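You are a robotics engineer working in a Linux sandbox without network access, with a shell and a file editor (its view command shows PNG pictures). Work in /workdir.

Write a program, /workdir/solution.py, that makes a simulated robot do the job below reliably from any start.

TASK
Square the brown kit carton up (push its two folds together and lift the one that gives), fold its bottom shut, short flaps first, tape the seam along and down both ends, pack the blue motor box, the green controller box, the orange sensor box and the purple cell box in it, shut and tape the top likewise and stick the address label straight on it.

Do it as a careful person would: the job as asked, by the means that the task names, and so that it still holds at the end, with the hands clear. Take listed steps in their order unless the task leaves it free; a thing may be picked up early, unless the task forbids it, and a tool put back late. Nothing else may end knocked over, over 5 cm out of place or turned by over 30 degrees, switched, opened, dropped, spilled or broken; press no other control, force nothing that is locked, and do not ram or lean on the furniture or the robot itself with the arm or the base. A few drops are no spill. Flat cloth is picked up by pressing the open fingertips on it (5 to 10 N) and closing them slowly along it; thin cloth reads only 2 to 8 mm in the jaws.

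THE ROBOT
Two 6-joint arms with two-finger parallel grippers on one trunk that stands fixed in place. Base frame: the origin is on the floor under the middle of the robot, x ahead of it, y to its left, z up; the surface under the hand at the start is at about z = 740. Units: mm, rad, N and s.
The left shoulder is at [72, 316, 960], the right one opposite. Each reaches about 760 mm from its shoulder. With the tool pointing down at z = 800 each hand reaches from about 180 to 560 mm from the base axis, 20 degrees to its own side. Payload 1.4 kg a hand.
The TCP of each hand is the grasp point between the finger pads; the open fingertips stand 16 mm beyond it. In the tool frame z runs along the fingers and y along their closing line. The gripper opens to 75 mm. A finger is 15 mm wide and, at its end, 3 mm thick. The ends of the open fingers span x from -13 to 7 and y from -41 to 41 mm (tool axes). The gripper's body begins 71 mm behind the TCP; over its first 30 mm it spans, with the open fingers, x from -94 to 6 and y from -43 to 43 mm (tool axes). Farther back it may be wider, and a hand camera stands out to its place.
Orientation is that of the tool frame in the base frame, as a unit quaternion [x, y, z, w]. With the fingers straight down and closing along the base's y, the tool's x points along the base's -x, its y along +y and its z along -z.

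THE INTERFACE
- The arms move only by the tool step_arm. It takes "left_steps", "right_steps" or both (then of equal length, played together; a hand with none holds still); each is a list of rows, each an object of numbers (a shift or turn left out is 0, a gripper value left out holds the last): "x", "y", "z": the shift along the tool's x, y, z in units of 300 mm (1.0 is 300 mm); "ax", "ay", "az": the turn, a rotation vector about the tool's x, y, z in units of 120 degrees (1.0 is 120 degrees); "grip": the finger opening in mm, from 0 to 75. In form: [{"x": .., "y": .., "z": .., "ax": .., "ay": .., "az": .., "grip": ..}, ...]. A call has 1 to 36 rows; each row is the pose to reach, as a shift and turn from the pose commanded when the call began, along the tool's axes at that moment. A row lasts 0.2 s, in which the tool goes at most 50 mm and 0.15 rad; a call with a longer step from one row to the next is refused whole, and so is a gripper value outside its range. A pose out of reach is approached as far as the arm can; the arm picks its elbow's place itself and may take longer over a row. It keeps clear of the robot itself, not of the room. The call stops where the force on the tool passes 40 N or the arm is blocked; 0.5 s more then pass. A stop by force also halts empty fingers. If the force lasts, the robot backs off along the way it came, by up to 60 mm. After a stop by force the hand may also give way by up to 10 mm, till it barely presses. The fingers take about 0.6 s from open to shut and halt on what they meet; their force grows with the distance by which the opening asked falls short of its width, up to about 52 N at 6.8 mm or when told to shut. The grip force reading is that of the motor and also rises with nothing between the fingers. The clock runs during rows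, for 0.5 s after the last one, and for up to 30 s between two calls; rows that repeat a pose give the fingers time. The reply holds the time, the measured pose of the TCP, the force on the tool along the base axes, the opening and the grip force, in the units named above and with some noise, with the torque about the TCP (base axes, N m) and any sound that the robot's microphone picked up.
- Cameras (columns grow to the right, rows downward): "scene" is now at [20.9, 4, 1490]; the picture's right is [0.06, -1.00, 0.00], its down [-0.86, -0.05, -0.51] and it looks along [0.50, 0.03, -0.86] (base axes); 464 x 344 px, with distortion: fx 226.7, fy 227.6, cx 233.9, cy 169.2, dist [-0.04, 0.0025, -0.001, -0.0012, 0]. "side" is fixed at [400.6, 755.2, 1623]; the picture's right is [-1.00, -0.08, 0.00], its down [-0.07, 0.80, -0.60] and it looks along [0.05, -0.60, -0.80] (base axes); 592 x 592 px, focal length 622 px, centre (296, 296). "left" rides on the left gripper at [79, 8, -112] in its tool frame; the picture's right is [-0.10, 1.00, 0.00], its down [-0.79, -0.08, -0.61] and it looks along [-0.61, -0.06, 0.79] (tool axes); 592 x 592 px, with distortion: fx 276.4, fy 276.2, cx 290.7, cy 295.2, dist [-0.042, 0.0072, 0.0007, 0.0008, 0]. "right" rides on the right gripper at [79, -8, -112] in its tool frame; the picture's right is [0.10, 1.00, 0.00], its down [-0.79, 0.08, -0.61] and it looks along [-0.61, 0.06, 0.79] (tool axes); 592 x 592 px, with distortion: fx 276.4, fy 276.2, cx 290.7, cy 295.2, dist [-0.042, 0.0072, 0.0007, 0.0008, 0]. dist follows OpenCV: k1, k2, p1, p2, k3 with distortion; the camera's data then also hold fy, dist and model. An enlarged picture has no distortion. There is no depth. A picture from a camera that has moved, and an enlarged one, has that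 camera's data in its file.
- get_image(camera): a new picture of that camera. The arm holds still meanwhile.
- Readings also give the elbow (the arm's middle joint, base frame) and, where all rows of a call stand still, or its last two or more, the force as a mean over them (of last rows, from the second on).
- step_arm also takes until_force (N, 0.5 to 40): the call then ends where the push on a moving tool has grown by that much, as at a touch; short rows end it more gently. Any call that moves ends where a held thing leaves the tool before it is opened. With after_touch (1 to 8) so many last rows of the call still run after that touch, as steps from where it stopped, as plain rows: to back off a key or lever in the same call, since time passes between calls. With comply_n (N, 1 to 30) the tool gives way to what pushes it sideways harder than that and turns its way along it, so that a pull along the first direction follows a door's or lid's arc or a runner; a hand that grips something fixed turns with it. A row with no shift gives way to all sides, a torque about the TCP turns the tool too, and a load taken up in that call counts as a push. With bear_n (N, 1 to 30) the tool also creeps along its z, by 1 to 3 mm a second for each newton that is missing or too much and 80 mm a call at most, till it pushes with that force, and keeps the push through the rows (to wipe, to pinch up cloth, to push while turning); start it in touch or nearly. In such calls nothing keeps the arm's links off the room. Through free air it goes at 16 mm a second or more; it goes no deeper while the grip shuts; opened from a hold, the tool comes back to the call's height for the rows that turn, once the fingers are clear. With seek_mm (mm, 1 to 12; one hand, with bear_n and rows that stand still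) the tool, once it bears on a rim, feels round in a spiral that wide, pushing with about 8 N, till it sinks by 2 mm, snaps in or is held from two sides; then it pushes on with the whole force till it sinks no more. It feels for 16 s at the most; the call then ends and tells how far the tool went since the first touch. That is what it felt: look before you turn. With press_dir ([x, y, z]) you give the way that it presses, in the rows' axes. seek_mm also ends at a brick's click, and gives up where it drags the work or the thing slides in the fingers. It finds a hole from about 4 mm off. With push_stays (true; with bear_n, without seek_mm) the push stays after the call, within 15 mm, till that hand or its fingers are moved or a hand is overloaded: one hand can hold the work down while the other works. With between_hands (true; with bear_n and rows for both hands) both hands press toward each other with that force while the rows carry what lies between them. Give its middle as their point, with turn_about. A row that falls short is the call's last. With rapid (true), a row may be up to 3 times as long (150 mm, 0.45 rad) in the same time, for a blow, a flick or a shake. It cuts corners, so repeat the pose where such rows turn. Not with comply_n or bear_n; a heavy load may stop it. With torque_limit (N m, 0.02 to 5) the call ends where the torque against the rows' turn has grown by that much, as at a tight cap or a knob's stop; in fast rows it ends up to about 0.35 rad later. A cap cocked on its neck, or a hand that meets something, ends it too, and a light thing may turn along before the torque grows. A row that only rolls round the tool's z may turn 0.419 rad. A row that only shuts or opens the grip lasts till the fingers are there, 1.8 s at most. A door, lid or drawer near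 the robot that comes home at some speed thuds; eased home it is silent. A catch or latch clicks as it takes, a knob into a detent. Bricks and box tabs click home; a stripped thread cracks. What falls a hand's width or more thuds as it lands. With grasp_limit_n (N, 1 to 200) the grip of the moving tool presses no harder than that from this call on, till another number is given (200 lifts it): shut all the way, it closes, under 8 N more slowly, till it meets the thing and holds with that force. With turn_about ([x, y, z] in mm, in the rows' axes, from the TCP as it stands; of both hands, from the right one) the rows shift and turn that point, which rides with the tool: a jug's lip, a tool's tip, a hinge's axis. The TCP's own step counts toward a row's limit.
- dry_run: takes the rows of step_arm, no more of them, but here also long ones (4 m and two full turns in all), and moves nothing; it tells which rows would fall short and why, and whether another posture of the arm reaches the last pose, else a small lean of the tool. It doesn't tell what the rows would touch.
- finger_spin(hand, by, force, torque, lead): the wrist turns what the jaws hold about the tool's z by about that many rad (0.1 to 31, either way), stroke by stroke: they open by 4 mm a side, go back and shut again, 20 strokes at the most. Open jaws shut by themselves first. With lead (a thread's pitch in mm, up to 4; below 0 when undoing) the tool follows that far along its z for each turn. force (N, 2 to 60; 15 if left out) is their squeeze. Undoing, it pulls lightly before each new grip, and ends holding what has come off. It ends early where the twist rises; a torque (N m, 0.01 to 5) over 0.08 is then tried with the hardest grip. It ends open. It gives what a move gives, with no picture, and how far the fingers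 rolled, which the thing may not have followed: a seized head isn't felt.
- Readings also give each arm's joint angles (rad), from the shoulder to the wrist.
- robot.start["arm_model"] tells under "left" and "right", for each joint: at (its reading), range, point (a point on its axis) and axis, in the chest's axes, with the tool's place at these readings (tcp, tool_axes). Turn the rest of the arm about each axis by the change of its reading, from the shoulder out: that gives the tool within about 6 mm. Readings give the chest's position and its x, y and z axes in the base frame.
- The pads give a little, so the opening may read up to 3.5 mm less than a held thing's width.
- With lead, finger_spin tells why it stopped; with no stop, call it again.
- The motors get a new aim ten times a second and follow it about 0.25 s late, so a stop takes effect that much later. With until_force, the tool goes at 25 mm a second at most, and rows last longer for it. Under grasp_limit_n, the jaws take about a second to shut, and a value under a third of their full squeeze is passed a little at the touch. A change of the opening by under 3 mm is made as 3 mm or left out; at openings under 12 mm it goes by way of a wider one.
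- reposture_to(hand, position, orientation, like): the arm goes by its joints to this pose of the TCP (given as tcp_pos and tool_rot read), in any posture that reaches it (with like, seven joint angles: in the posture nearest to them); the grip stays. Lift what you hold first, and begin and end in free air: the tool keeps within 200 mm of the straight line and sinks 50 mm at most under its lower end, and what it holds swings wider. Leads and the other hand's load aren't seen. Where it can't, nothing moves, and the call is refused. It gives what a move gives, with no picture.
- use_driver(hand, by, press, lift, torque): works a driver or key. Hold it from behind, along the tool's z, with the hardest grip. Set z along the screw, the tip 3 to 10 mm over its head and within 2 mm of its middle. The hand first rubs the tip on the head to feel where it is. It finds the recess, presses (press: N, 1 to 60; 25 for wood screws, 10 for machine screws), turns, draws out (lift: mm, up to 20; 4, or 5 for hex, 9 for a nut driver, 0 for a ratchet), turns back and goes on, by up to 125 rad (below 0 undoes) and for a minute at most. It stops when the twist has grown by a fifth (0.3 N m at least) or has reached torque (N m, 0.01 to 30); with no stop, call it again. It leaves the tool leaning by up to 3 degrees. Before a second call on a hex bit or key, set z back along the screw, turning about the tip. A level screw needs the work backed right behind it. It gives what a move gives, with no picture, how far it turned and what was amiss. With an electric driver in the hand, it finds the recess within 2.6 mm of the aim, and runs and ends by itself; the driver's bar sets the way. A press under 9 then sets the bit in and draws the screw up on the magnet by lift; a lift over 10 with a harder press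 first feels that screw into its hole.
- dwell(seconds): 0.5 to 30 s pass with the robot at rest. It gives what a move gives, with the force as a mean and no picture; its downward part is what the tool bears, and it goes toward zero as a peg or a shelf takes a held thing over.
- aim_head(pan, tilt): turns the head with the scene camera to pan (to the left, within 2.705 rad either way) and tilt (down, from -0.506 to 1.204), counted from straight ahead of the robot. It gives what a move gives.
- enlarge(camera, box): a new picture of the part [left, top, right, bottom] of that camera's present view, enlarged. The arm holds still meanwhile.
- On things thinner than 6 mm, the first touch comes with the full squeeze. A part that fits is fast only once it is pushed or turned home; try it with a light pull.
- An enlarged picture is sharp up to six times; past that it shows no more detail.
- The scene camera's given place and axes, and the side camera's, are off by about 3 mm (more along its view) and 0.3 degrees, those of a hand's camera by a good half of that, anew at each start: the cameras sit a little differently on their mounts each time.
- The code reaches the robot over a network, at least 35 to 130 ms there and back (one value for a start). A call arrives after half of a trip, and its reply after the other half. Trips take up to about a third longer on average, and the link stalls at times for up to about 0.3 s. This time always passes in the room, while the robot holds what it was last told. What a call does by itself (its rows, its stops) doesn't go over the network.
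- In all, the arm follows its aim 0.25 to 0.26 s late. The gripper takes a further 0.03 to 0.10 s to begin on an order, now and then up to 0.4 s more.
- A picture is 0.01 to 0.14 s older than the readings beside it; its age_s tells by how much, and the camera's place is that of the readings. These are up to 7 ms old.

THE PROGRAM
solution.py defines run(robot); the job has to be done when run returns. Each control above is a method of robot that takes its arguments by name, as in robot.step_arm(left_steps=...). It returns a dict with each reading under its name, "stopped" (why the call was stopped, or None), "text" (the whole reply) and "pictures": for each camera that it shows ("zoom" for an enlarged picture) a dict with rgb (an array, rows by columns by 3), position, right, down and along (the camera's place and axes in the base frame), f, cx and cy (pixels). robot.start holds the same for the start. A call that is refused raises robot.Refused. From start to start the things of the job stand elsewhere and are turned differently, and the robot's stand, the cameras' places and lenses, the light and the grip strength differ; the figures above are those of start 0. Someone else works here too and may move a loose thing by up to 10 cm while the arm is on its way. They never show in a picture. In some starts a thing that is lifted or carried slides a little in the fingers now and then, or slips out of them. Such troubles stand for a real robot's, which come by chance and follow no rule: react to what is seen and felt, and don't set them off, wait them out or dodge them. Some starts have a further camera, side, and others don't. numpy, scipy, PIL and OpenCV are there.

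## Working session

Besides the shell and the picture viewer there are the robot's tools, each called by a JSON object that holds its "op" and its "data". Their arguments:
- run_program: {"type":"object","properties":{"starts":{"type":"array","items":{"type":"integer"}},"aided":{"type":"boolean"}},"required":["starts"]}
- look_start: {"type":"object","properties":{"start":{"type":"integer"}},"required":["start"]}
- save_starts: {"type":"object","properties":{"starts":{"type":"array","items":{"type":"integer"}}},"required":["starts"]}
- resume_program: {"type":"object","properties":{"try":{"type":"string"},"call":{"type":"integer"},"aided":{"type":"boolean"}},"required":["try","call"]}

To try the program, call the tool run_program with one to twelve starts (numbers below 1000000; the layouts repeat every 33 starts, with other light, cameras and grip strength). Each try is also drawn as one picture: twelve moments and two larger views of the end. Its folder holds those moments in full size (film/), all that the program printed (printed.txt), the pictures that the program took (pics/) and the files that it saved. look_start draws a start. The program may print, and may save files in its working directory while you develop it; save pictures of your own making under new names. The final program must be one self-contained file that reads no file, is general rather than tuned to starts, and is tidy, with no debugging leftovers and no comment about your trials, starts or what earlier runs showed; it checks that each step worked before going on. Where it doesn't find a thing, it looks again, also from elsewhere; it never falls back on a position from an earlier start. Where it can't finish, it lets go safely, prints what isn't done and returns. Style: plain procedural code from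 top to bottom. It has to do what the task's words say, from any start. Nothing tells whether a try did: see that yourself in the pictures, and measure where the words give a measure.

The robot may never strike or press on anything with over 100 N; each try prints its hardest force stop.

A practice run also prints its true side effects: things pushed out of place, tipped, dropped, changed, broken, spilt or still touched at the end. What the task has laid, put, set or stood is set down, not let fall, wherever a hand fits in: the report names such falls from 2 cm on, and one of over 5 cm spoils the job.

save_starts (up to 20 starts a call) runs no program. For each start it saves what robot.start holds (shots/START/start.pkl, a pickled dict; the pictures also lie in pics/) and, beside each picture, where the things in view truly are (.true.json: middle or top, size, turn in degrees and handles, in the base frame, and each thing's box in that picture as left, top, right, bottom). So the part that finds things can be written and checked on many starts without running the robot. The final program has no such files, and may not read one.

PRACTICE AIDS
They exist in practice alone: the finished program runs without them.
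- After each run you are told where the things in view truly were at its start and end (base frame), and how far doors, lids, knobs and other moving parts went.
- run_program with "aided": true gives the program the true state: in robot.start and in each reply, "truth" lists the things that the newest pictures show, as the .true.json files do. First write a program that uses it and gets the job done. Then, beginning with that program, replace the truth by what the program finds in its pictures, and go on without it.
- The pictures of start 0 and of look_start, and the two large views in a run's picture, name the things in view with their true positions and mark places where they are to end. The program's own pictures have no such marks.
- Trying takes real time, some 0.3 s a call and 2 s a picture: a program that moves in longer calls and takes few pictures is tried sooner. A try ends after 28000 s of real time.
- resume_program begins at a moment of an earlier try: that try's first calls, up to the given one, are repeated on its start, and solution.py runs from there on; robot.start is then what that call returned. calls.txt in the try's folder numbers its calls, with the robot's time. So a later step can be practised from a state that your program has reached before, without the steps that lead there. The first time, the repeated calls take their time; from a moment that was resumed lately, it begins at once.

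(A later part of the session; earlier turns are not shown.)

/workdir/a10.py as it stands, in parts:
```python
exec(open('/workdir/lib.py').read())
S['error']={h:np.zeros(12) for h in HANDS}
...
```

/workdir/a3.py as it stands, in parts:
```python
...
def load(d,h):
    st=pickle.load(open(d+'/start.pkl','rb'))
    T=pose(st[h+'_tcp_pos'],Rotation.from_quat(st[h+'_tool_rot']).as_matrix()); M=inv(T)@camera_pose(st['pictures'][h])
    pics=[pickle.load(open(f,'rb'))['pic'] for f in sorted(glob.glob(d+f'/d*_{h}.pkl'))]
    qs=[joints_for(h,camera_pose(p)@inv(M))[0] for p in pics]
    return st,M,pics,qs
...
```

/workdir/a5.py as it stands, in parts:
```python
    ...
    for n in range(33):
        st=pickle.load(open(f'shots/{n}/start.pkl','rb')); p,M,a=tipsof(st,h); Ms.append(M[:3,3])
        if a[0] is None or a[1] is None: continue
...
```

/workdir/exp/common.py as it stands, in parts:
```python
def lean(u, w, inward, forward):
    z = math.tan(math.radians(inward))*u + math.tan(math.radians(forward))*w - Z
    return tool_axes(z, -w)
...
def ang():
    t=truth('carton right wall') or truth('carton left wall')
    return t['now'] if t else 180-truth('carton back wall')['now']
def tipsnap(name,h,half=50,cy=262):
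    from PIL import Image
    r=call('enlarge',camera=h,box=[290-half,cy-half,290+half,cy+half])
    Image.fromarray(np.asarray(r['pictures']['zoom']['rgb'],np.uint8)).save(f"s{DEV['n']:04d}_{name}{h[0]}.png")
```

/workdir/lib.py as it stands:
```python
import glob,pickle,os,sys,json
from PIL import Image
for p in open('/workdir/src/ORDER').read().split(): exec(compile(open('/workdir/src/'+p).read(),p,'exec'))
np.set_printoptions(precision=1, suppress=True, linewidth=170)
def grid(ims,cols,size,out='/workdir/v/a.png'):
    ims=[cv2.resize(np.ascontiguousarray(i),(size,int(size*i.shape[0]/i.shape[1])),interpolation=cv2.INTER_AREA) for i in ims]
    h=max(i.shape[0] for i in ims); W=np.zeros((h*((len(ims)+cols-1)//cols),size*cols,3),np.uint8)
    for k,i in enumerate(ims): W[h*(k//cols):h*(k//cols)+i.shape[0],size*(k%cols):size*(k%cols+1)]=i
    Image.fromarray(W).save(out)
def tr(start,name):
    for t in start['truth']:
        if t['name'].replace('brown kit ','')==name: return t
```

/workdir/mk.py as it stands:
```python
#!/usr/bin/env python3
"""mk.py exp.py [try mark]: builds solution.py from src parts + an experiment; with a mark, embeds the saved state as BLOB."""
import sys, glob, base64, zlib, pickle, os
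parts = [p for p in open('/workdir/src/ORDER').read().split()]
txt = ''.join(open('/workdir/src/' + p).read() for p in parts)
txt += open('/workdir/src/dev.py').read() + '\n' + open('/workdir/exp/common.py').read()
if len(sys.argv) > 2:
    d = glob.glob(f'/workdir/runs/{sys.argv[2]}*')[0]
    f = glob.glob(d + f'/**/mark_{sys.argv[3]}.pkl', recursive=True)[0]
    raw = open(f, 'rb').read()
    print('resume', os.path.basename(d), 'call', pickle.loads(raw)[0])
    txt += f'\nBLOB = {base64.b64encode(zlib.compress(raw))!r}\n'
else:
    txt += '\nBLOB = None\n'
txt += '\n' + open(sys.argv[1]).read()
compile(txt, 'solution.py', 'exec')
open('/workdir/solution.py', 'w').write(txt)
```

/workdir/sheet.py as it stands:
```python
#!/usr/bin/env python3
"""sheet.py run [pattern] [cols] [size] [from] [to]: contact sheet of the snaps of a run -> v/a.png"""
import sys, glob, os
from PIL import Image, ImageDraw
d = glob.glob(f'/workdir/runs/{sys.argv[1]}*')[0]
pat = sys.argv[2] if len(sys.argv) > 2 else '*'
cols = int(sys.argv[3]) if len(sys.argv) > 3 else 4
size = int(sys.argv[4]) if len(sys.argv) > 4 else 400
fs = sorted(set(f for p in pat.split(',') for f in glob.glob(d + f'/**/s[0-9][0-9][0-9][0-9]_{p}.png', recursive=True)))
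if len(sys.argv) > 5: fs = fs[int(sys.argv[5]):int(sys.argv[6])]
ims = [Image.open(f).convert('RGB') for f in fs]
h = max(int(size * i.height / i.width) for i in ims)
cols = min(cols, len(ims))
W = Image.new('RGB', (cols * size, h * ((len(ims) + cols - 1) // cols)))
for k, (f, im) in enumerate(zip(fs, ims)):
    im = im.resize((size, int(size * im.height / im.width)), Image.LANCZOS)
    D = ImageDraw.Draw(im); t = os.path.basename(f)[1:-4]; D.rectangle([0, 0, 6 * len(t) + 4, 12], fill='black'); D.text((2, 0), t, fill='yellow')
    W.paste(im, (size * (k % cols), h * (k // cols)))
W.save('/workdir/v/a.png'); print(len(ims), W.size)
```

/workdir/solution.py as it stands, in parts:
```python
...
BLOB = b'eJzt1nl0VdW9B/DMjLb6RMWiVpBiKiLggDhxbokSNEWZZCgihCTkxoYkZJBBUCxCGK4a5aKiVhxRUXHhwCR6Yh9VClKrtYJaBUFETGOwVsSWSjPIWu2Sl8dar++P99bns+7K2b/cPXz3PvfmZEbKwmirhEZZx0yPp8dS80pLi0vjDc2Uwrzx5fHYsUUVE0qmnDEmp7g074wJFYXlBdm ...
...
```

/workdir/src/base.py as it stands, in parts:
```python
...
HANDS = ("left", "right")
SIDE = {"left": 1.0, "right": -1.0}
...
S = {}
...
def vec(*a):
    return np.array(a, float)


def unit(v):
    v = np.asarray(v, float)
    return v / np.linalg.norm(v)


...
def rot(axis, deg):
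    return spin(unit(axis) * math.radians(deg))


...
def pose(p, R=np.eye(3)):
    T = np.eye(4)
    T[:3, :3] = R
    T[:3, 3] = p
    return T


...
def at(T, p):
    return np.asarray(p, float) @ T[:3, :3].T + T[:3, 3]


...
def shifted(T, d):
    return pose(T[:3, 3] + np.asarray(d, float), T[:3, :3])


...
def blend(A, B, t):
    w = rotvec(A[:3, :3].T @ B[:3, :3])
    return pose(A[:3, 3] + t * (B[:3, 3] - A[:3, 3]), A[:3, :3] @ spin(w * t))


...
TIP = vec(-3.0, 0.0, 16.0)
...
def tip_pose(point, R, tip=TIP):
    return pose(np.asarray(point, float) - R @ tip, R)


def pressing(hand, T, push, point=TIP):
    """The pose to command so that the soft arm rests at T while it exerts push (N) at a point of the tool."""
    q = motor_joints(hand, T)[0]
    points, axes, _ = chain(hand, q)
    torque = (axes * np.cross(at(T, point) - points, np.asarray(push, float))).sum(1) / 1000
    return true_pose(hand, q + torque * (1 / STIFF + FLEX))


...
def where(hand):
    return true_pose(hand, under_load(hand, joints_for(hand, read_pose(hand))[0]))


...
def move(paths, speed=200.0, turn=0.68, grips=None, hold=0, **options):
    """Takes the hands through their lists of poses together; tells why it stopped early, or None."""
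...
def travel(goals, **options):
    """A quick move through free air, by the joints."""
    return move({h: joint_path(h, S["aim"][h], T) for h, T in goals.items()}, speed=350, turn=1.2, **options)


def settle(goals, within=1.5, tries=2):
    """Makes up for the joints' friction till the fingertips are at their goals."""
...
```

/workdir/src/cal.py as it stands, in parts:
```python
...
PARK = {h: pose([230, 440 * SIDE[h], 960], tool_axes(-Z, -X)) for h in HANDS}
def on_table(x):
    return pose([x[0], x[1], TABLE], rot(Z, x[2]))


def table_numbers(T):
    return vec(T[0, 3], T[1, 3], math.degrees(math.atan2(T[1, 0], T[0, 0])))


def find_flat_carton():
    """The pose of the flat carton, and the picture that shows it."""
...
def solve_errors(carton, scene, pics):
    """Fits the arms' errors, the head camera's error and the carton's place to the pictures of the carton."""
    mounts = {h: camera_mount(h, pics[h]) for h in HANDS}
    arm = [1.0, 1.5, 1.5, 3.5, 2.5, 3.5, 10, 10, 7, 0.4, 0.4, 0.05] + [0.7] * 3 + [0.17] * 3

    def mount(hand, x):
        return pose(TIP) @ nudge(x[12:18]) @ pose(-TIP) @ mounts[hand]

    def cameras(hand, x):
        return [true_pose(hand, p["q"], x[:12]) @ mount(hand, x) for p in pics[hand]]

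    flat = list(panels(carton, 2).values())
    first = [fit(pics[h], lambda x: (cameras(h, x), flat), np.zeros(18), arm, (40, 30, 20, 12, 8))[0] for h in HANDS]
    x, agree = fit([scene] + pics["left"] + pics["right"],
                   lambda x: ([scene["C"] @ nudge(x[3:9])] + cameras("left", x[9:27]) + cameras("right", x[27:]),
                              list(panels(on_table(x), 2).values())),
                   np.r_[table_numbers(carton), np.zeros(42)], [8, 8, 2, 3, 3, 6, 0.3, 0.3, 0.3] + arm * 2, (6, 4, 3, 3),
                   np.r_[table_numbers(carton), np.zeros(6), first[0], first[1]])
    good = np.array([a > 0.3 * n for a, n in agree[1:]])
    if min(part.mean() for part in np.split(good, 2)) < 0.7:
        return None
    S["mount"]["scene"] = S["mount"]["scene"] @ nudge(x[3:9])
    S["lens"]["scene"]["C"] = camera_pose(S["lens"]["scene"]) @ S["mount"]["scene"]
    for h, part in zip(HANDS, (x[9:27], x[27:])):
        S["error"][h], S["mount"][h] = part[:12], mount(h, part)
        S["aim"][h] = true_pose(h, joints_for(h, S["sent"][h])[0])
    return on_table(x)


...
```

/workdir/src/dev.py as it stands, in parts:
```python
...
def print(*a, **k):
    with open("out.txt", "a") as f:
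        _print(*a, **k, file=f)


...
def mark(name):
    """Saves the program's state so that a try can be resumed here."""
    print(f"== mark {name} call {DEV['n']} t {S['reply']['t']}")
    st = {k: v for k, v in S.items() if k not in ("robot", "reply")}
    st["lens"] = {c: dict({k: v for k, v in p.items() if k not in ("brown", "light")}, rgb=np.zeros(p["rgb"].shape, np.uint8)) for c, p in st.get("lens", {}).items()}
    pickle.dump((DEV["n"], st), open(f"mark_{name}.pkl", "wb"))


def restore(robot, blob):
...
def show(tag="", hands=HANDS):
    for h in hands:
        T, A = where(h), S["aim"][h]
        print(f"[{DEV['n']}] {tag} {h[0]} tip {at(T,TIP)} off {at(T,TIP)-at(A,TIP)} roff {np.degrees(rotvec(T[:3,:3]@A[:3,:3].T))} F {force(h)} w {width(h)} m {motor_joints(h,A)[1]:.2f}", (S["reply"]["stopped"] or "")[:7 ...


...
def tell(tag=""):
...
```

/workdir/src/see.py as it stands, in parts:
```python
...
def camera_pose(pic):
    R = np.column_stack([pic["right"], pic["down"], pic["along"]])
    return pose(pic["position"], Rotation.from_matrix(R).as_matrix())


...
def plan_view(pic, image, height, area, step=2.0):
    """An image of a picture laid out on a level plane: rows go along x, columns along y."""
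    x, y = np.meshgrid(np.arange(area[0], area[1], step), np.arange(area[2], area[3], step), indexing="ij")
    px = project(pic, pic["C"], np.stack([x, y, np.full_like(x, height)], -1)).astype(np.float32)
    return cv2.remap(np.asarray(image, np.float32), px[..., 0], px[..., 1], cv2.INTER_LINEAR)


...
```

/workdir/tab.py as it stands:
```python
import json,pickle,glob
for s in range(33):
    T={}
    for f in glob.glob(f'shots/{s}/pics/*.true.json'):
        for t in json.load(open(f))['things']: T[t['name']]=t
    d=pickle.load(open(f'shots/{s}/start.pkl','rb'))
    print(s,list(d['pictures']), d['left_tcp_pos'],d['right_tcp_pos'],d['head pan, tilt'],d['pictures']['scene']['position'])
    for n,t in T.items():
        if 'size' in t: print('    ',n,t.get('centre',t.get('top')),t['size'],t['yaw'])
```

{"op": "resume_program", "data": {"try": "015_start45", "call": 21, "aided": true}}

```text
start 45: the program ran to its end; ended at 75 s after 42 calls; force stops 0; side effects: kit carton back is still touched; picture: runs/016_start45/film.png
truly, at the start (base frame, mm): brown kit carton middle [479.0, 34.0, 742.0], turned -90.0 degrees; blue motor box middle [431.0, 501.0, 762.0], turned -42.0 degrees; brown kit carton inside top [435.0, 34.0, 818.0], turned -90.0 degrees; green controller box middle [499.0, 429.0, 759.0], turned -49.0 degrees; orange sensor box middle [354.0, 425.0, 760.0], turned -51.0 degrees; purple cell box middle [424.0, 353.0, 759.0], turned -40.0 degrees; address label middle [529.0, -450.0, 815.0], turned -90.0 degrees; red tape gun middle [476.0, -295.0, 769.0], turned 0.0 degrees; label feeder middle [555.0, -450.0, 777.0], turned -90.0 degrees; brown kit carton right bottom flap middle [394.0, -151.0, 744.0], turned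 to -0.0 degrees (shut 90.0, open 0.0); order board middle [425.0, 425.0, 744.0], turned -45.0 degrees; brown kit carton back bottom flap middle [390.0, -116.0, 751.0], turned to 0.0 degrees (shut 90.0, open 0.0); brown kit carton right wall middle [479.0, -151.0, 744.0], turned to 2.0 degrees (shut 90.0, open 0.0); brown kit carton back wall middle [479.0, -116.0, 751.0], turned to 178.0 degrees (shut 90.0, open 0.0); brown kit carton back top flap middle [568.0, -116.0, 751.0], turned to 0.0 degrees (shut 90.0, open 0.0)
truly, at the end (base frame, mm): brown kit carton middle [498.0, 44.0, 746.0], turned -92.0 degrees; blue motor box middle [431.0, 501.0, 762.0], turned -42.0 degrees; brown kit carton inside top [454.0, 42.0, 822.0], turned -92.0 degrees; green controller box middle [499.0, 429.0, 759.0], turned -49.0 degrees; orange sensor box middle [354.0, 425.0, 760.0], turned -51.0 degrees; purple cell box middle [424.0, 353.0, 759.0], turned -40.0 degrees; address label middle [529.0, -450.0, 815.0], turned -90.0 degrees; brown kit carton right wall middle [492.0, -142.0, 742.0], turned to 2.0 degrees (shut 90.0, open 0.0); brown kit carton back wall middle [493.0, -107.0, 749.0], turned to 178.0 degrees (shut 90.0, open 0.0); brown kit carton right bottom flap middle [407.0, -138.0, 742.0], turned to 0.0 degrees (shut 90.0, open 0.0); brown kit carton back bottom flap middle [404.0, -103.0, 749.0], turned to 0.0 degrees (shut 90.0, open 0.0); brown kit carton back top flap middle [582.0, -110.0, 749.0], turned to 0.0 degrees (shut 90.0, open 0.0); red tape gun middle [476.0, -298.0, 769.0], turned -1.0 degrees; brown kit carton left wall middle [499.0, 78.0, 753.0], turned to 2.0 degrees (shut 90.0, open 0.0); brown kit carton left bottom flap middle [415.0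, 81.0, 753.0], turned to 0.0 degrees (shut 90.0, open 0.0); order board middle [425.0, 425.0, 744.0], turned -45.0 degrees
truly, parts that move: brown kit carton right bottom flap turns from 90 (shut) to 0 (open) degrees: -0 at the start, -0 to -0 on the way, 0 at the end; brown kit carton back bottom flap turns from 90 (shut) to 0 (open) degrees: 0 at the start, 0 to 0 on the way, 0 at the end; brown kit carton right wall turns from 90 (shut) to 0 (open) degrees: 2 at the start, 2 to 2 on the way, 2 at the end; brown kit carton back wall turns from 90 (shut) to 0 (open) degrees: 178 at the start, 178 to 178 on the way, 178 at the end; brown kit carton back top flap turns from 90 (shut) to 0 (open) degrees: 0 at the start, 0 to 0 on the way, 0 at the end; brown kit carton left bottom flap turns from 90 (shut) to 0 (open) degrees: 0 at the start, 0 to 0 on the way, 0 at the end; brown kit carton left wall turns from 90 (shut) to 0 (open) degrees: 2 at the start, 2 to 2 on the way, 2 at the end; brown kit carton left top flap turns from 90 (shut) to 0 (open) degrees: 0 at the start, 0 to 0 on the way, 0 at the end
```

```bash
cd /workdir; cat runs/016_start*/out.txt | cut -c1-130; ./sheet.py 016 '*' 5 300
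```

```text
[24] slid r tip [ 484.2 -139.3  751.7] off [ 2.2 -7.6  8.7] roff [-0.6 -0.3  0.1] F [-8.2 -3.3  2.6] w 0.0 m 0.21 
refit [485.9 124.2 -91.5] [(84, 221)]
[27]  carton ([483.0, 76.0, 742.0], -92.0, 0) 
== mark slid call 27 t 34.9
variant 35 35 6.5
[31] set l tip [492.6 245.5 742.4] off [3.5 1.3 7.4] roff [ 0.1 -0.9 -0.2] F [1.6 0.9 2.4] w 0.0 m 0.45 
[31] set r tip [ 480.5 -140.4  752.5] off [ 5.6  1.1 17.2] roff [ 1.2 -0.6 -0.5] F [ 1.1 -1.9  5.2] w 0.0 m 0.50 
[32] push3 0 l tip [493.6 243.9 742.4] off [12.3 17.5 12.7] roff [ 0.8 -2.2  1.5] F [4.1 6.3 6.1] w 0.0 m 0.47 
[32] push3 0 r tip [ 481.3 -127.2  752.4] off [ 3.1 -4.4 11.4] roff [ 0.3 -0.6 -0.6] F [-7.  -1.1  3.5] w 0.0 m 0.47 
[33] push15 0 l tip [471.1 174.7 750.3] off [ 2.   2.5 -0.1] roff [ 0.5 -0.6 -0.1] F [-2.5  0.3  1.5] w 0.0 m 0.47 
[33] push15 0 r tip [471.3 -70.4 768.4] off [ 1.5 -0.7  1.7] roff [-0.2 -0.2 -0.2] F [ 0.3 -0.4 -0.3] w 0.0 m 0.46 
[34] push28 0 l tip [453.6 122.1 779. ] off [1.  2.4 1.2] roff [ 0.2 -0.6  0. ] F [-0.1 -0.2 -0.8] w 0.0 m 0.48 
[34] push28 0 r tip [452.8 -20.5 796.5] off [-0.1 -2.  -2.4] roff [-0.4 -0.  -0.3] F [-4.2  0.1  1.5] w 0.0 m 0.46 
[35]  carton ([483.0, 66.0, 742.0], -91.0, 0) bw=178.0 lw=2.0 rw=2.0
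[37] push33 8 l tip [446.3 103.  789.2] off [ 0.7  1.5 -0.3] roff [ 0.5 -0.4  0.1] F [-3.5 -0.5  0.8] w 0.0 m 0.47 
[37] push33 8 r tip [443.4  -2.8 815.7] off [-0.6 -1.8 -4.4] roff [-0.7 -0.  -0.3] F [ 3.8  0.5 -0.7] w 0.0 m 0.45 
[38]  carton ([483.0, 66.0, 742.0], -91.0, 0) bw=178.0 lw=2.0 rw=2.0
variant 35 35 4.5
[43] set l tip [491.3 242.2 742.4] off [ 2.2 -2.   7.4] roff [-0.2 -0.5  0.1] F [-1.3 -0.3  2.4] w 0.0 m 0.45 
[43] set r tip [ 481.7 -138.7  753.6] off [ 7.3  8.4 23.5] roff [ 2.4 -0.9 -0.4] F [-2.  -0.6  5.7] w 0.0 m 0.50 
[44] push3 0 l tip [492.5 240.6 742. ] off [11.2 14.2 12.3] roff [ 0.3 -1.9  1.1] F [1.7 5.5 6.6] w 0.0 m 0.47 
[44] push3 0 r tip [ 483.5 -126.5  754.3] off [ 5.2 -3.8 18.4] roff [ 1.2 -0.3 -1.1] F [-0.5 -1.9  3.4] w 0.0 m 0.47 
[45] push15 0 l tip [471.2 175.4 750.4] off [ 2.1  3.2 -0. ] roff [ 0.5 -0.7 -0. ] F [-0.5  0.5  0.6] w 0.0 m 0.47 
[45] push15 0 r tip [469.8 -72.6 761.5] off [-0.2 -2.9 -0.2] roff [-0.7 -0.  -0.3] F [-5.1 -0.4  1.6] w 0.0 m 0.46 
[46] push28 0 l tip [455.3 122.1 779. ] off [2.7 2.3 1.2] roff [ 0.2 -0.9 -0.3] F [0.  0.4 0.1] w 0.0 m 0.48 
[46] push28 0 r tip [451.4 -21.4 790.7] off [-1.6 -2.9 -3.3] roff [-0.5  0.5 -0.3] F [-6.1 -1.4  1. ] w 0.0 m 0.45 
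[47]  carton ([494.0, 65.0, 742.0], -93.0, 0) bw=178.0 lw=2.0 rw=2.0
[49] push33 8 l tip [445.7 103.1 787.5] off [ 0.   1.6 -2. ] roff [ 0.6 -0.2 -0.1] F [-0.3 -0.6  0.8] w 0.0 m 0.47 
[49] push33 8 r tip [445.2  -4.3 809.7] off [ 0.9 -3.4 -5.4] roff [-0.4  0.1 -0.4] F [-4.9  0.2  1. ] w 0.0 m 0.45 
[50]  carton ([494.0, 65.0, 742.0], -93.0, 0) bw=178.0 lw=2.0 rw=2.0
variant 35 35 8.5
[55] set l tip [490.  242.5 742.4] off [ 0.9 -1.7  7.4] roff [-0.7  0.   0.3] F [-1.4 -0.7  1.9] w 0.0 m 0.45 
[55] set r tip [ 480.7 -139.3  753.9] off [ 5.4  8.3 16.5] roff [ 2.1 -0.5 -0.4] F [ 2.1 -0.3  3.9] w 0.0 m 0.50 
[56] push3 0 l tip [490.4 240.7 742.3] off [ 9.  14.3 12.6] roff [ 0.3 -1.4  1.5] F [-4.3  4.8  5.5] w 0.0 m 0.47 
[56] push3 0 r tip [ 480.2 -123.8  754.1] off [ 2.  -1.1 10.9] roff [ 0.1 -0.4 -0.4] F [-3.3 -0.9  2.1] w 0.0 m 0.47 
[57] push15 0 l tip [472.2 174.  752.4] off [3.  1.9 2. ] roff [ 0.5 -0.9 -0.1] F [ 4.4  0.9 -1.4] w 0.0 m 0.47 
[57] push15 0 r tip [469.9 -70.9 769.2] off [ 0.1 -1.2  0.3] roff [-0.3 -0.  -0.3] F [ 0.7 -0.4  0.1] w 0.0 m 0.46 
[58] push28 0 l tip [453.4 120.6 777.3] off [ 0.8  0.8 -0.5] roff [ 0.3 -0.6 -0. ] F [2.6 0.7 1. ] w 0.0 m 0.48 
[58] push28 0 r tip [452.  -20.4 798.3] off [-0.8 -1.9 -2.8] roff [-0.7  0.3 -0.4] F [ 2.1 -0.3 -0.7] w 0.0 m 0.46 
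[59]  carton ([502.0, 59.0, 742.0], -94.0, 0) bw=178.0 lw=2.0 rw=2.0
[61] push33 8 l tip [445.6 102.9 788. ] off [-0.   1.4 -1.5] roff [ 0.4 -0.2 -0. ] F [-5.4 -0.1  0.8] w 0.0 m 0.47 
[61] push33 8 r tip [443.6  -2.4 817.8] off [-0.3 -1.4 -4.3] roff [-0.6  0.1 -0.2] F [ 2.6  0.2 -3.2] w 0.0 m 0.45 
[62]  carton ([502.0, 59.0, 742.0], -94.0, 0) bw=178.0 lw=2.0 rw=2.0
== mark end call 63 t 75.3
9 (1500, 600)
```

View /workdir/v/a.png

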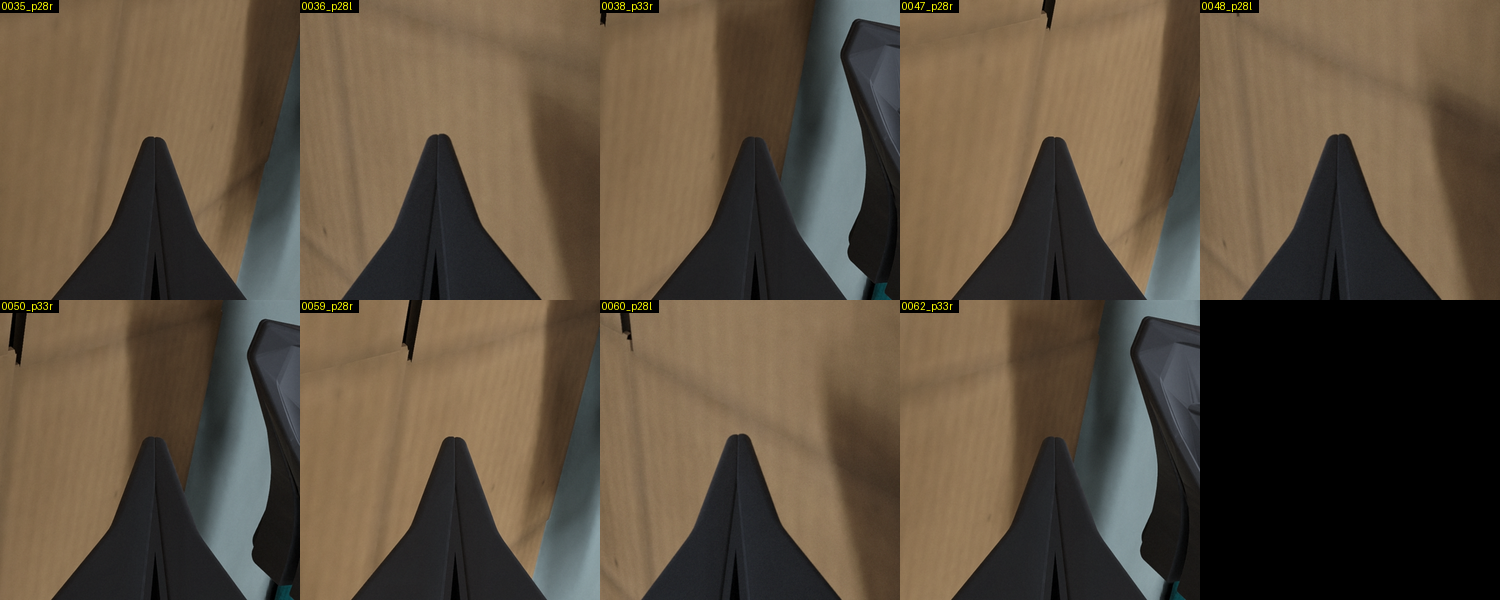

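```bash
cd /workdir; head -14 exp/e3.py; python3 tab.py | cut -c1-200 | head -40
```

```text
def lean(u, w, inward, forward):
    z = math.tan(math.radians(inward))*u + math.tan(math.radians(forward))*w - Z
    return tool_axes(z, -w)
def frame():
    t=truth('carton'); a=math.radians(t['yaw']); u=vec(math.cos(a),math.sin(a),0)
    return vec(*t['centre'][:2],TABLE),u,np.cross(Z,u)
def ang():
    t=truth('carton right wall') or truth('carton left wall')
    return t['now'] if t else 180-truth('carton back wall')['now']
def run(robot):
    begin(robot)
    DEV['truth']=robot.start['truth']
    v=start_no()//33
    o,u,w=frame()
0 ['scene', 'right', 'left', 'side'] [183.1, 528.7, 995.2] [272.5, -22.2, 956.0] [0.059, 1.04] [  20.9    4.  1490. ]
     brown kit carton [423.0, 109.0, 742.0] [220.0, 101.0, 4.0] -75.0
     blue motor box [461.0, 458.0, 762.0] [50.0, 75.0, 28.0] -86.0
     brown kit carton inside [380.0, 98.0, 818.0] [208.0, 138.0] -75.0
     green controller box [460.0, 358.0, 759.0] [54.0, 85.0, 22.0] -93.0
     orange sensor box [353.0, 456.0, 760.0] [45.0, 60.0, 24.0] -95.0
     purple cell box [353.0, 356.0, 759.0] [40.0, 62.0, 22.0] -84.0
     address label [563.0, -391.0, 815.0] [76.0, 114.0, 0.0] -100.0
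     order board [404.0, 407.0, 744.0] [200.0, 210.0, 8.0] -89.0
1 ['scene', 'right', 'left', 'side'] [208.8, 515.4, 1003.7] [271.2, -24.3, 956.6] [-0.002, 1.129] [ 1.5700e+01 -1.0000e-01  1.4829e+03]
     blue motor box [459.0, 272.0, 762.0] [50.0, 75.0, 28.0] 161.0
     brown kit carton inside [430.0, 76.0, 818.0] [208.0, 138.0] -90.0
     green controller box [367.0, 312.0, 759.0] [54.0, 85.0, 22.0] 154.0
     orange sensor box [499.0, 372.0, 760.0] [45.0, 60.0, 24.0] 152.0
     purple cell box [407.0, 411.0, 759.0] [40.0, 62.0, 22.0] 163.0
     address label [529.0, -417.0, 815.0] [76.0, 114.0, 0.0] -76.0
     red tape gun [480.0, -248.0, 769.0] [307.0, 125.0, 58.0] -2.0
     order board [434.0, 344.0, 744.0] [200.0, 210.0, 8.0] 158.0
2 ['scene', 'right', 'left', 'side'] [287.0, 566.3, 957.1] [267.9, -53.0, 956.0] [-0.068, 0.791] [  34.8   -5.5 1508.5]
     brown kit carton [495.0, 36.0, 742.0] [220.0, 101.0, 4.0] -98.0
     blue motor box [603.0, 323.0, 762.0] [50.0, 75.0, 28.0] -88.0
     brown kit carton inside [450.0, 42.0, 818.0] [208.0, 138.0] -98.0
     green controller box [599.0, 223.0, 759.0] [54.0, 85.0, 22.0] -95.0
     orange sensor box [495.0, 324.0, 760.0] [45.0, 60.0, 24.0] -97.0
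     purple cell box [492.0, 224.0, 759.0] [40.0, 62.0, 22.0] -86.0
     address label [497.0, -458.0, 815.0] [76.0, 114.0, 0.0] -84.0
     red tape gun [475.0, -296.0, 769.0] [307.0, 125.0, 58.0] -1.0
3 ['scene', 'right', 'left', 'side'] [310.8, 383.6, 996.7] [309.8, -372.5, 954.0] [0.047, 1.105] [  17.2    2.9 1484.8]
     brown kit carton [384.0, 60.0, 742.0] [220.0, 101.0, 4.0] -76.0
     blue motor box [437.0, 393.0, 762.0] [50.0, 75.0, 28.0] -172.0
     brown kit carton inside [341.0, 49.0, 818.0] [208.0, 138.0] -76.0
     green controller box [337.0, 387.0, 759.0] [54.0, 85.0, 22.0] -179.0
     orange sensor box [428.0, 500.0, 760.0] [45.0, 60.0, 24.0] 179.0
     purple cell box [328.0, 494.0, 759.0] [40.0, 62.0, 22.0] -170.0
     address label [411.0, -463.0, 815.0] [76.0, 114.0, 0.0] -71.0
     label feeder [435.0, -454.0, 777.0] [120.0, 118.0, 75.0] -71.0
     red tape gun [405.0, -287.0, 769.0] [307.0, 125.0, 58.0] -5.0
     order board [382.0, 446.0, 744.0] [200.0, 210.0, 8.0] -175.0
4 ['scene', 'right', 'left', 'side'] [214.0, 511.8, 995.6] [267.0, -46.5, 956.5] [-0.014, 0.962] [ 2.5900e+01 -1.0000e+00  1.4954e+03]
     brown kit carton [506.0, 72.0, 742.0] [220.0, 101.0, 4.0] -85.0
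```

```bash
cd /workdir; cat > a11.py <<'E'
exec(open('/workdir/lib.py').read())
ims=[];ALL={}
for n in range(33):
    st=pickle.load(open(f'shots/{n}/start.pkl','rb'))
    th={}
    for f in glob.glob(f'shots/{n}/pics/*.true.json'):
        for t in json.load(open(f))['things']: th[t['name']]=t
    ALL[n]=th
    area=(120,900,-620,620); V=[]
    for c in ('scene','side'):
        p=dict(st['pictures'][c]); p['C']=camera_pose(p); V.append(plan_view(p,p['rgb'],742,area,3.0))
    im=np.where((V[0].sum(2)>230)[...,None],V[0],np.maximum(V[0],V[1]))
    im=np.ascontiguousarray(im[::-1,::-1]).clip(0,255).astype(np.uint8)
    def px(p): return np.int32(np.c_[(620-p[:,1])/3,(900-p[:,0])/3])
    for name,col in (('order board',(255,255,0)),('red tape gun',(255,0,0)),('label feeder',(0,0,255))):
        if name in th:
            t=th[name]; cv2.polylines(im,[px(at(pose(t['centre'],rot(Z,t['yaw'])),np.array([[1,1,0],[1,-1,0],[-1,-1,0],[-1,1,0]])*t['size']/2))],True,col,1)
    cv2.drawMarker(im,tuple(int(v) for v in px(np.array([[400,0]]))[0]),(255,0,255),0,10)
    cv2.putText(im,str(n),(3,14),0,.5,(255,255,255),1); ims.append(im)
pickle.dump(ALL,open('v/all.pkl','wb'))
grid(ims,5,380)
E
python3 a11.py
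```

```text
(no output)
```

View /workdir/v/a.png

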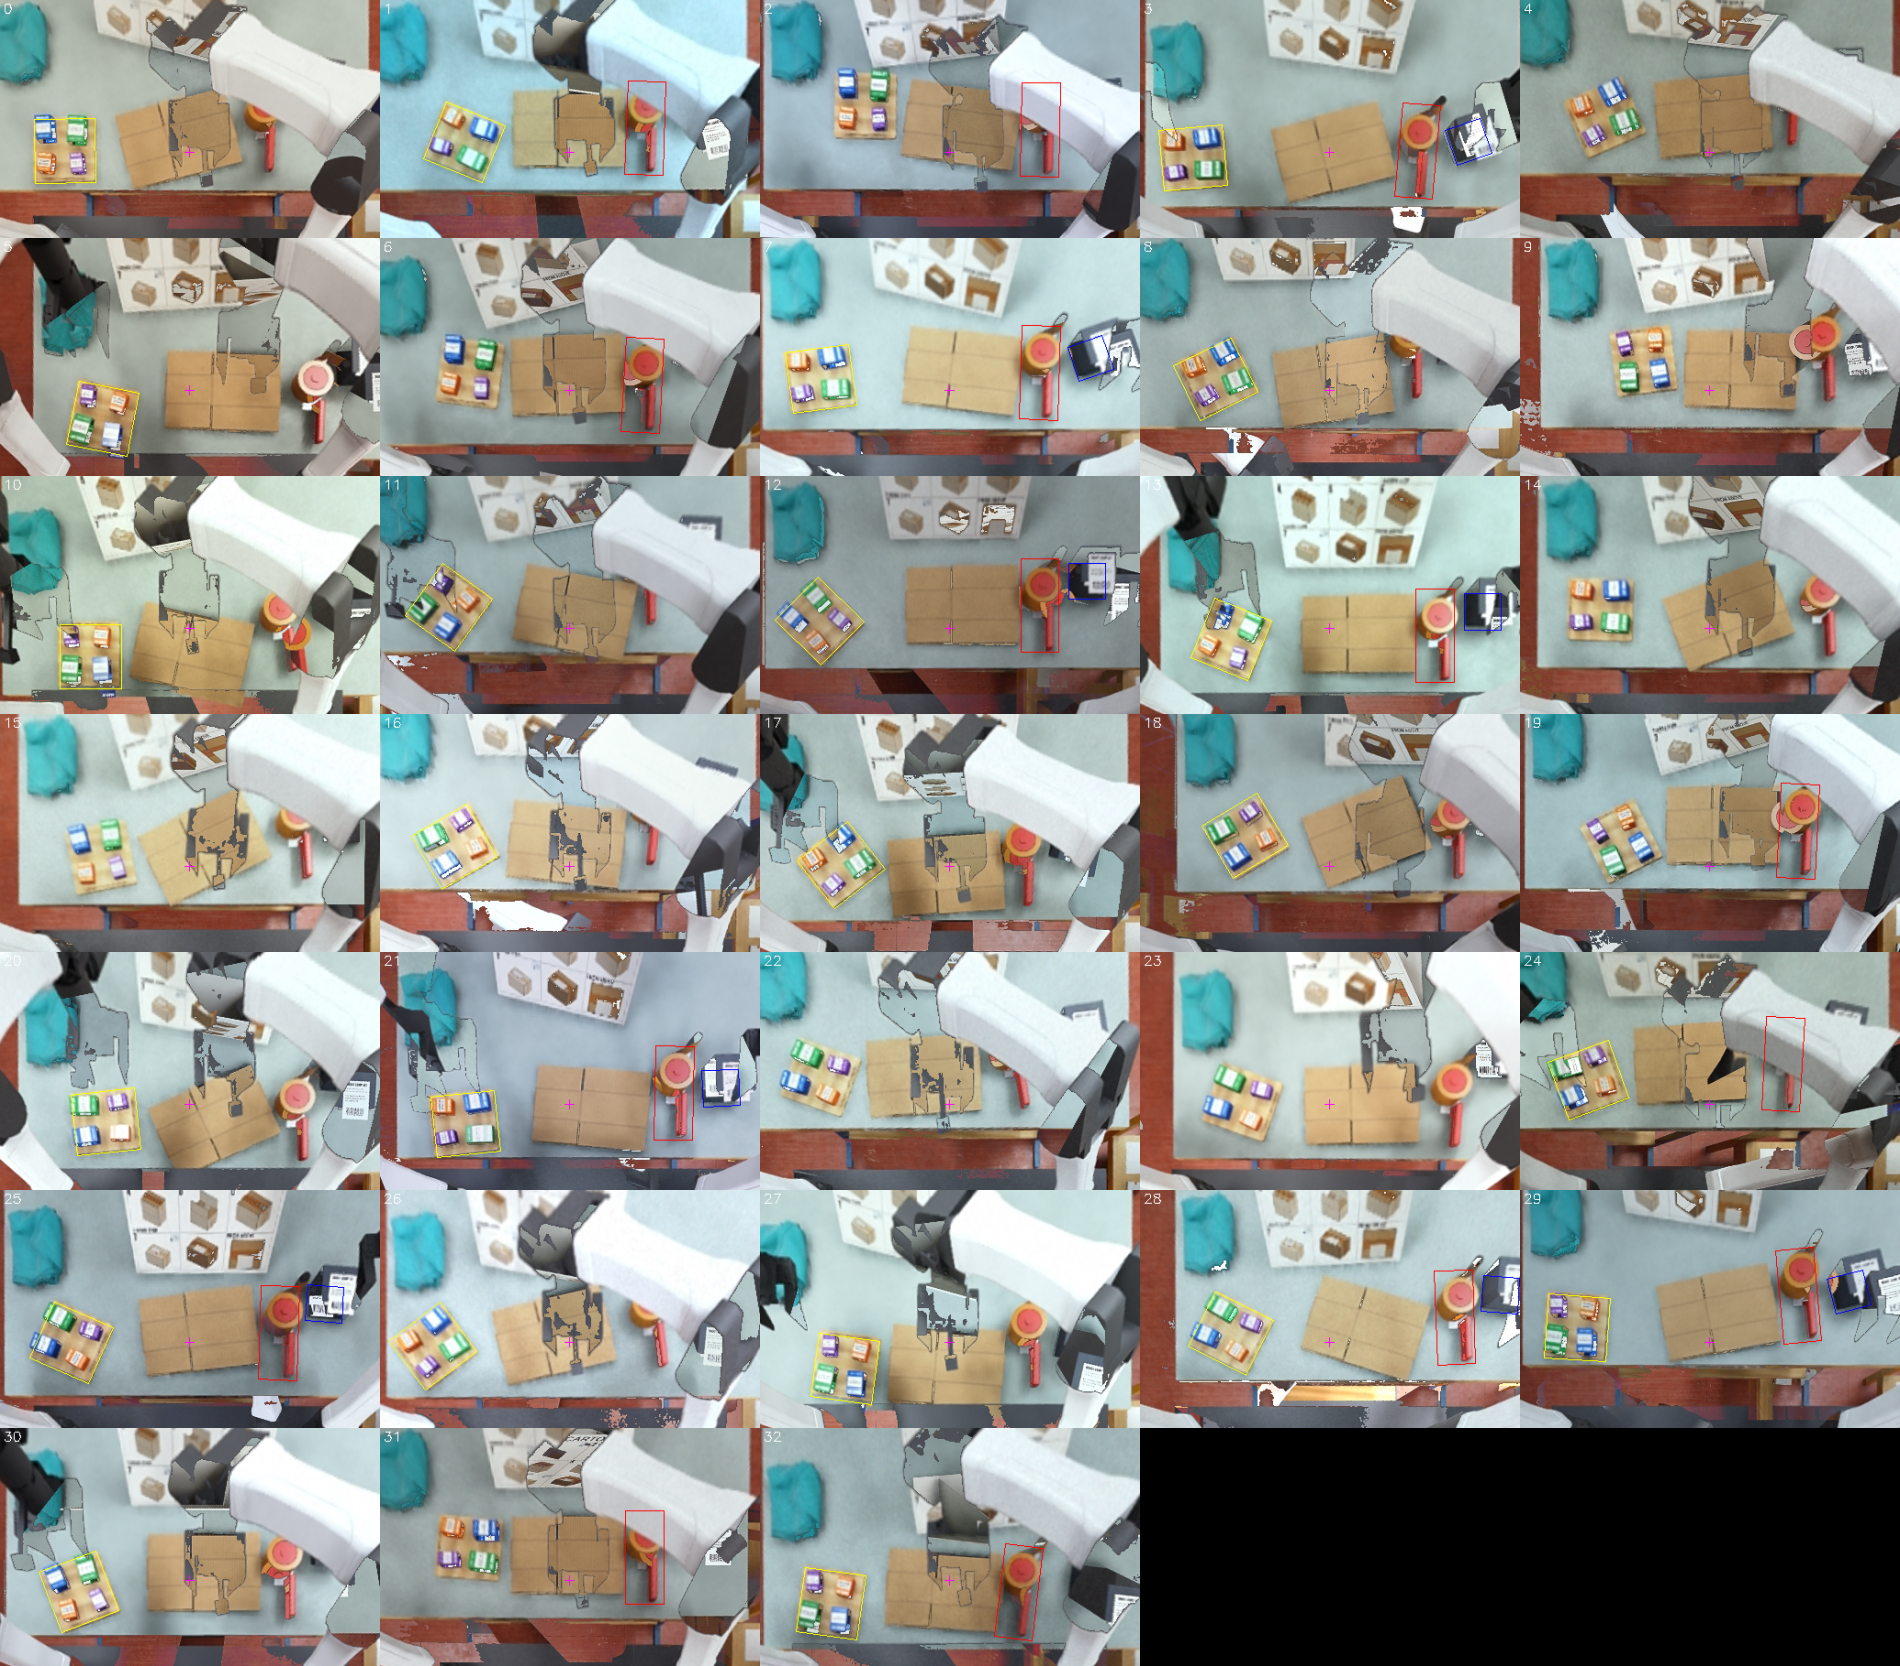

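```bash
cd /workdir; cat >> exp/common.py <<'E'
def axes():
    T=S['carton']; return T[:3,3],T[:3,0],T[:3,1]
E
cat > exp/e6.py <<'E'
def drag(goal):
    T=S['carton']; pts={'left':vec(-70,-30,8),'right':vec(110,-30,12)}
    def P(h,T): return tip_pose(at(T,pts[h]),lean(T[:3,0],T[:3,1],10*SIDE[h],0))
    travel({h:shifted(P(h,T),30*Z) for h in HANDS},grips={h:0 for h in HANDS})
    way={h:unit(P(h,goal)[:3,3]-P(h,T)[:3,3]) for h in HANDS}
    move({h:[shifted(P(h,T),-3*Z),pressing(h,P(h,T),-6*Z)]+[pressing(h,P(h,blend(T,goal,t)),-6*Z+3*way[h]) for t in (0.05,0.5,1)] for h in HANDS},speed=90); show('dragged')
    print([at(where(h),TIP)-at(P(h,goal),TIP) for h in HANDS])
    move({h:[where(h),shifted(where(h),40*Z)] for h in HANDS}); travel(PARK)
def run(robot):
    restore(robot,BLOB)
    drag(on_table([440,125,-90]))
    S['carton']=find_flat_carton()[0]; print(table_numbers(S['carton'])); tell()
    mark('slid')
    o,u,w=axes()
    for tl,tr,hr in [(35,35,6.5),(35,35,4.5),(35,35,8.5)]:
        L=tip_pose(o-120*u, lean(u,w,tl,0)); R=tip_pose(o+268*u+hr*Z, lean(u,w,-tr,0))
        travel({'left':shifted(L,25*Z),'right':shifted(R,25*Z)})
        move({'left':shifted(L,-5*Z),'right':R},speed=60); settle({'right':R},0.8)
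        print('variant',tl,tr,hr); show('set')
        bias=S['aim']['right'][:3,3]-R[:3,3]
        L=shifted(L,9*u);R=shifted(R,-7*u+bias*Z)
        for f,up in ((3,0),(15,0),(28,0),(33,8)):
            st=move({'left':pressing('left',L,f*u-4*Z),'right':pressing('right',shifted(R,up*Z),-f*u)},speed=70); show(f'push{f} {up}')
            if (at(where('right'),TIP)-at(where('left'),TIP))@u<350: tipsnap('lost','right'); tell(); return
            if f>20: tipsnap(f'p{f}','right'); tell()
            if f==28: tipsnap(f'p{f}','left')
            if st or ang()>8: break
        if ang()>8: break
        move({'left':[L,shifted(L,-10*u+10*Z)],'right':[R,shifted(R,10*u+10*Z)]},speed=100)
    mark('end')
E
./mk.py exp/e6.py 015_start45 cal
```

```text
resume 015_start45 call 21
```

{"op": "resume_program", "data": {"try": "015_start45", "call": 21, "aided": true}}

```text
start 45: the program ran to its end; ended at 73 s after 44 calls; force stops 0; side effects: none; picture: runs/017_start45/film.png
truly, at the start (base frame, mm): brown kit carton middle [479.0, 34.0, 742.0], turned -90.0 degrees; blue motor box middle [431.0, 501.0, 762.0], turned -42.0 degrees; brown kit carton inside top [435.0, 34.0, 818.0], turned -90.0 degrees; green controller box middle [499.0, 429.0, 759.0], turned -49.0 degrees; orange sensor box middle [354.0, 425.0, 760.0], turned -51.0 degrees; purple cell box middle [424.0, 353.0, 759.0], turned -40.0 degrees; address label middle [529.0, -450.0, 815.0], turned -90.0 degrees; red tape gun middle [476.0, -295.0, 769.0], turned 0.0 degrees; label feeder middle [555.0, -450.0, 777.0], turned -90.0 degrees; brown kit carton right bottom flap middle [394.0, -151.0, 744.0], turned to -0.0 degrees (shut 90.0, open 0.0); order board middle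 [425.0, 425.0, 744.0], turned -45.0 degrees; brown kit carton back bottom flap middle [390.0, -116.0, 751.0], turned to 0.0 degrees (shut 90.0, open 0.0); brown kit carton right wall middle [479.0, -151.0, 744.0], turned to 2.0 degrees (shut 90.0, open 0.0); brown kit carton back wall middle [479.0, -116.0, 751.0], turned to 178.0 degrees (shut 90.0, open 0.0); brown kit carton back top flap middle [568.0, -116.0, 751.0], turned to 0.0 degrees (shut 90.0, open 0.0)
truly, at the end (base frame, mm): brown kit carton middle [430.0, 119.0, 742.0], turned -89.0 degrees; blue motor box middle [431.0, 501.0, 762.0], turned -42.0 degrees; brown kit carton inside top [386.0, 119.0, 818.0], turned -89.0 degrees; green controller box middle [499.0, 429.0, 759.0], turned -49.0 degrees; orange sensor box middle [354.0, 425.0, 760.0], turned -51.0 degrees; purple cell box middle [424.0, 353.0, 759.0], turned -40.0 degrees; address label middle [529.0, -450.0, 815.0], turned -90.0 degrees; brown kit carton left wall middle [430.0, 154.0, 748.0], turned to 2.0 degrees (shut 90.0, open 0.0); brown kit carton right wall middle [433.0, -66.0, 744.0], turned to 2.0 degrees (shut 90.0, open 0.0); brown kit carton left bottom flap middle [345.0, 153.0, 748.0], turned to 0.0 degrees (shut 90.0, open 0.0); brown kit carton left top flap middle [515.0, 155.0, 748.0], turned to 0.0 degrees (shut 90.0, open 0.0); brown kit carton back wall middle [432.0, -31.0, 751.0], turned to 178.0 degrees (shut 90.0, open 0.0); brown kit carton right bottom flap middle [348.0, -67.0, 744.0], turned to -0.0 degrees (shut 90.0, open 0.0); red tape gun middle [475.0, -297.0, 769.0], turned 0.0 degrees; brown kit carton front bottom flap middle [342.0, 118.0, 742.0], turned to 0.0 degrees (shut 90.0, open 0.0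); brown kit carton front top flap middle [519.0, 120.0, 742.0], turned to 0.1 degrees (shut 90.0, open 0.0)
truly, parts that move: brown kit carton right bottom flap turns from 90 (shut) to 0 (open) degrees: -0 at the start, -0 to -0 on the way, -0 at the end; brown kit carton back bottom flap turns from 90 (shut) to 0 (open) degrees: 0 at the start, 0 to 0 on the way, 0 at the end; brown kit carton right wall turns from 90 (shut) to 0 (open) degrees: 2 at the start, 2 to 3.2 on the way, 2 at the end; brown kit carton back wall turns from 90 (shut) to 0 (open) degrees: 178 at the start, 176.8 to 178 on the way, 178 at the end; brown kit carton back top flap turns from 90 (shut) to 0 (open) degrees: 0 at the start, 0 to 0 on the way, 0 at the end; brown kit carton left wall turns from 90 (shut) to 0 (open) degrees: 2 at the start, 2 to 3.2 on the way, 2 at the end; brown kit carton left bottom flap turns from 90 (shut) to 0 (open) degrees: 0 at the start, 0 to 0 on the way, 0 at the end; brown kit carton left top flap turns from 90 (shut) to 0 (open) degrees: 0 at the start, 0 to 0 on the way, 0 at the end
```

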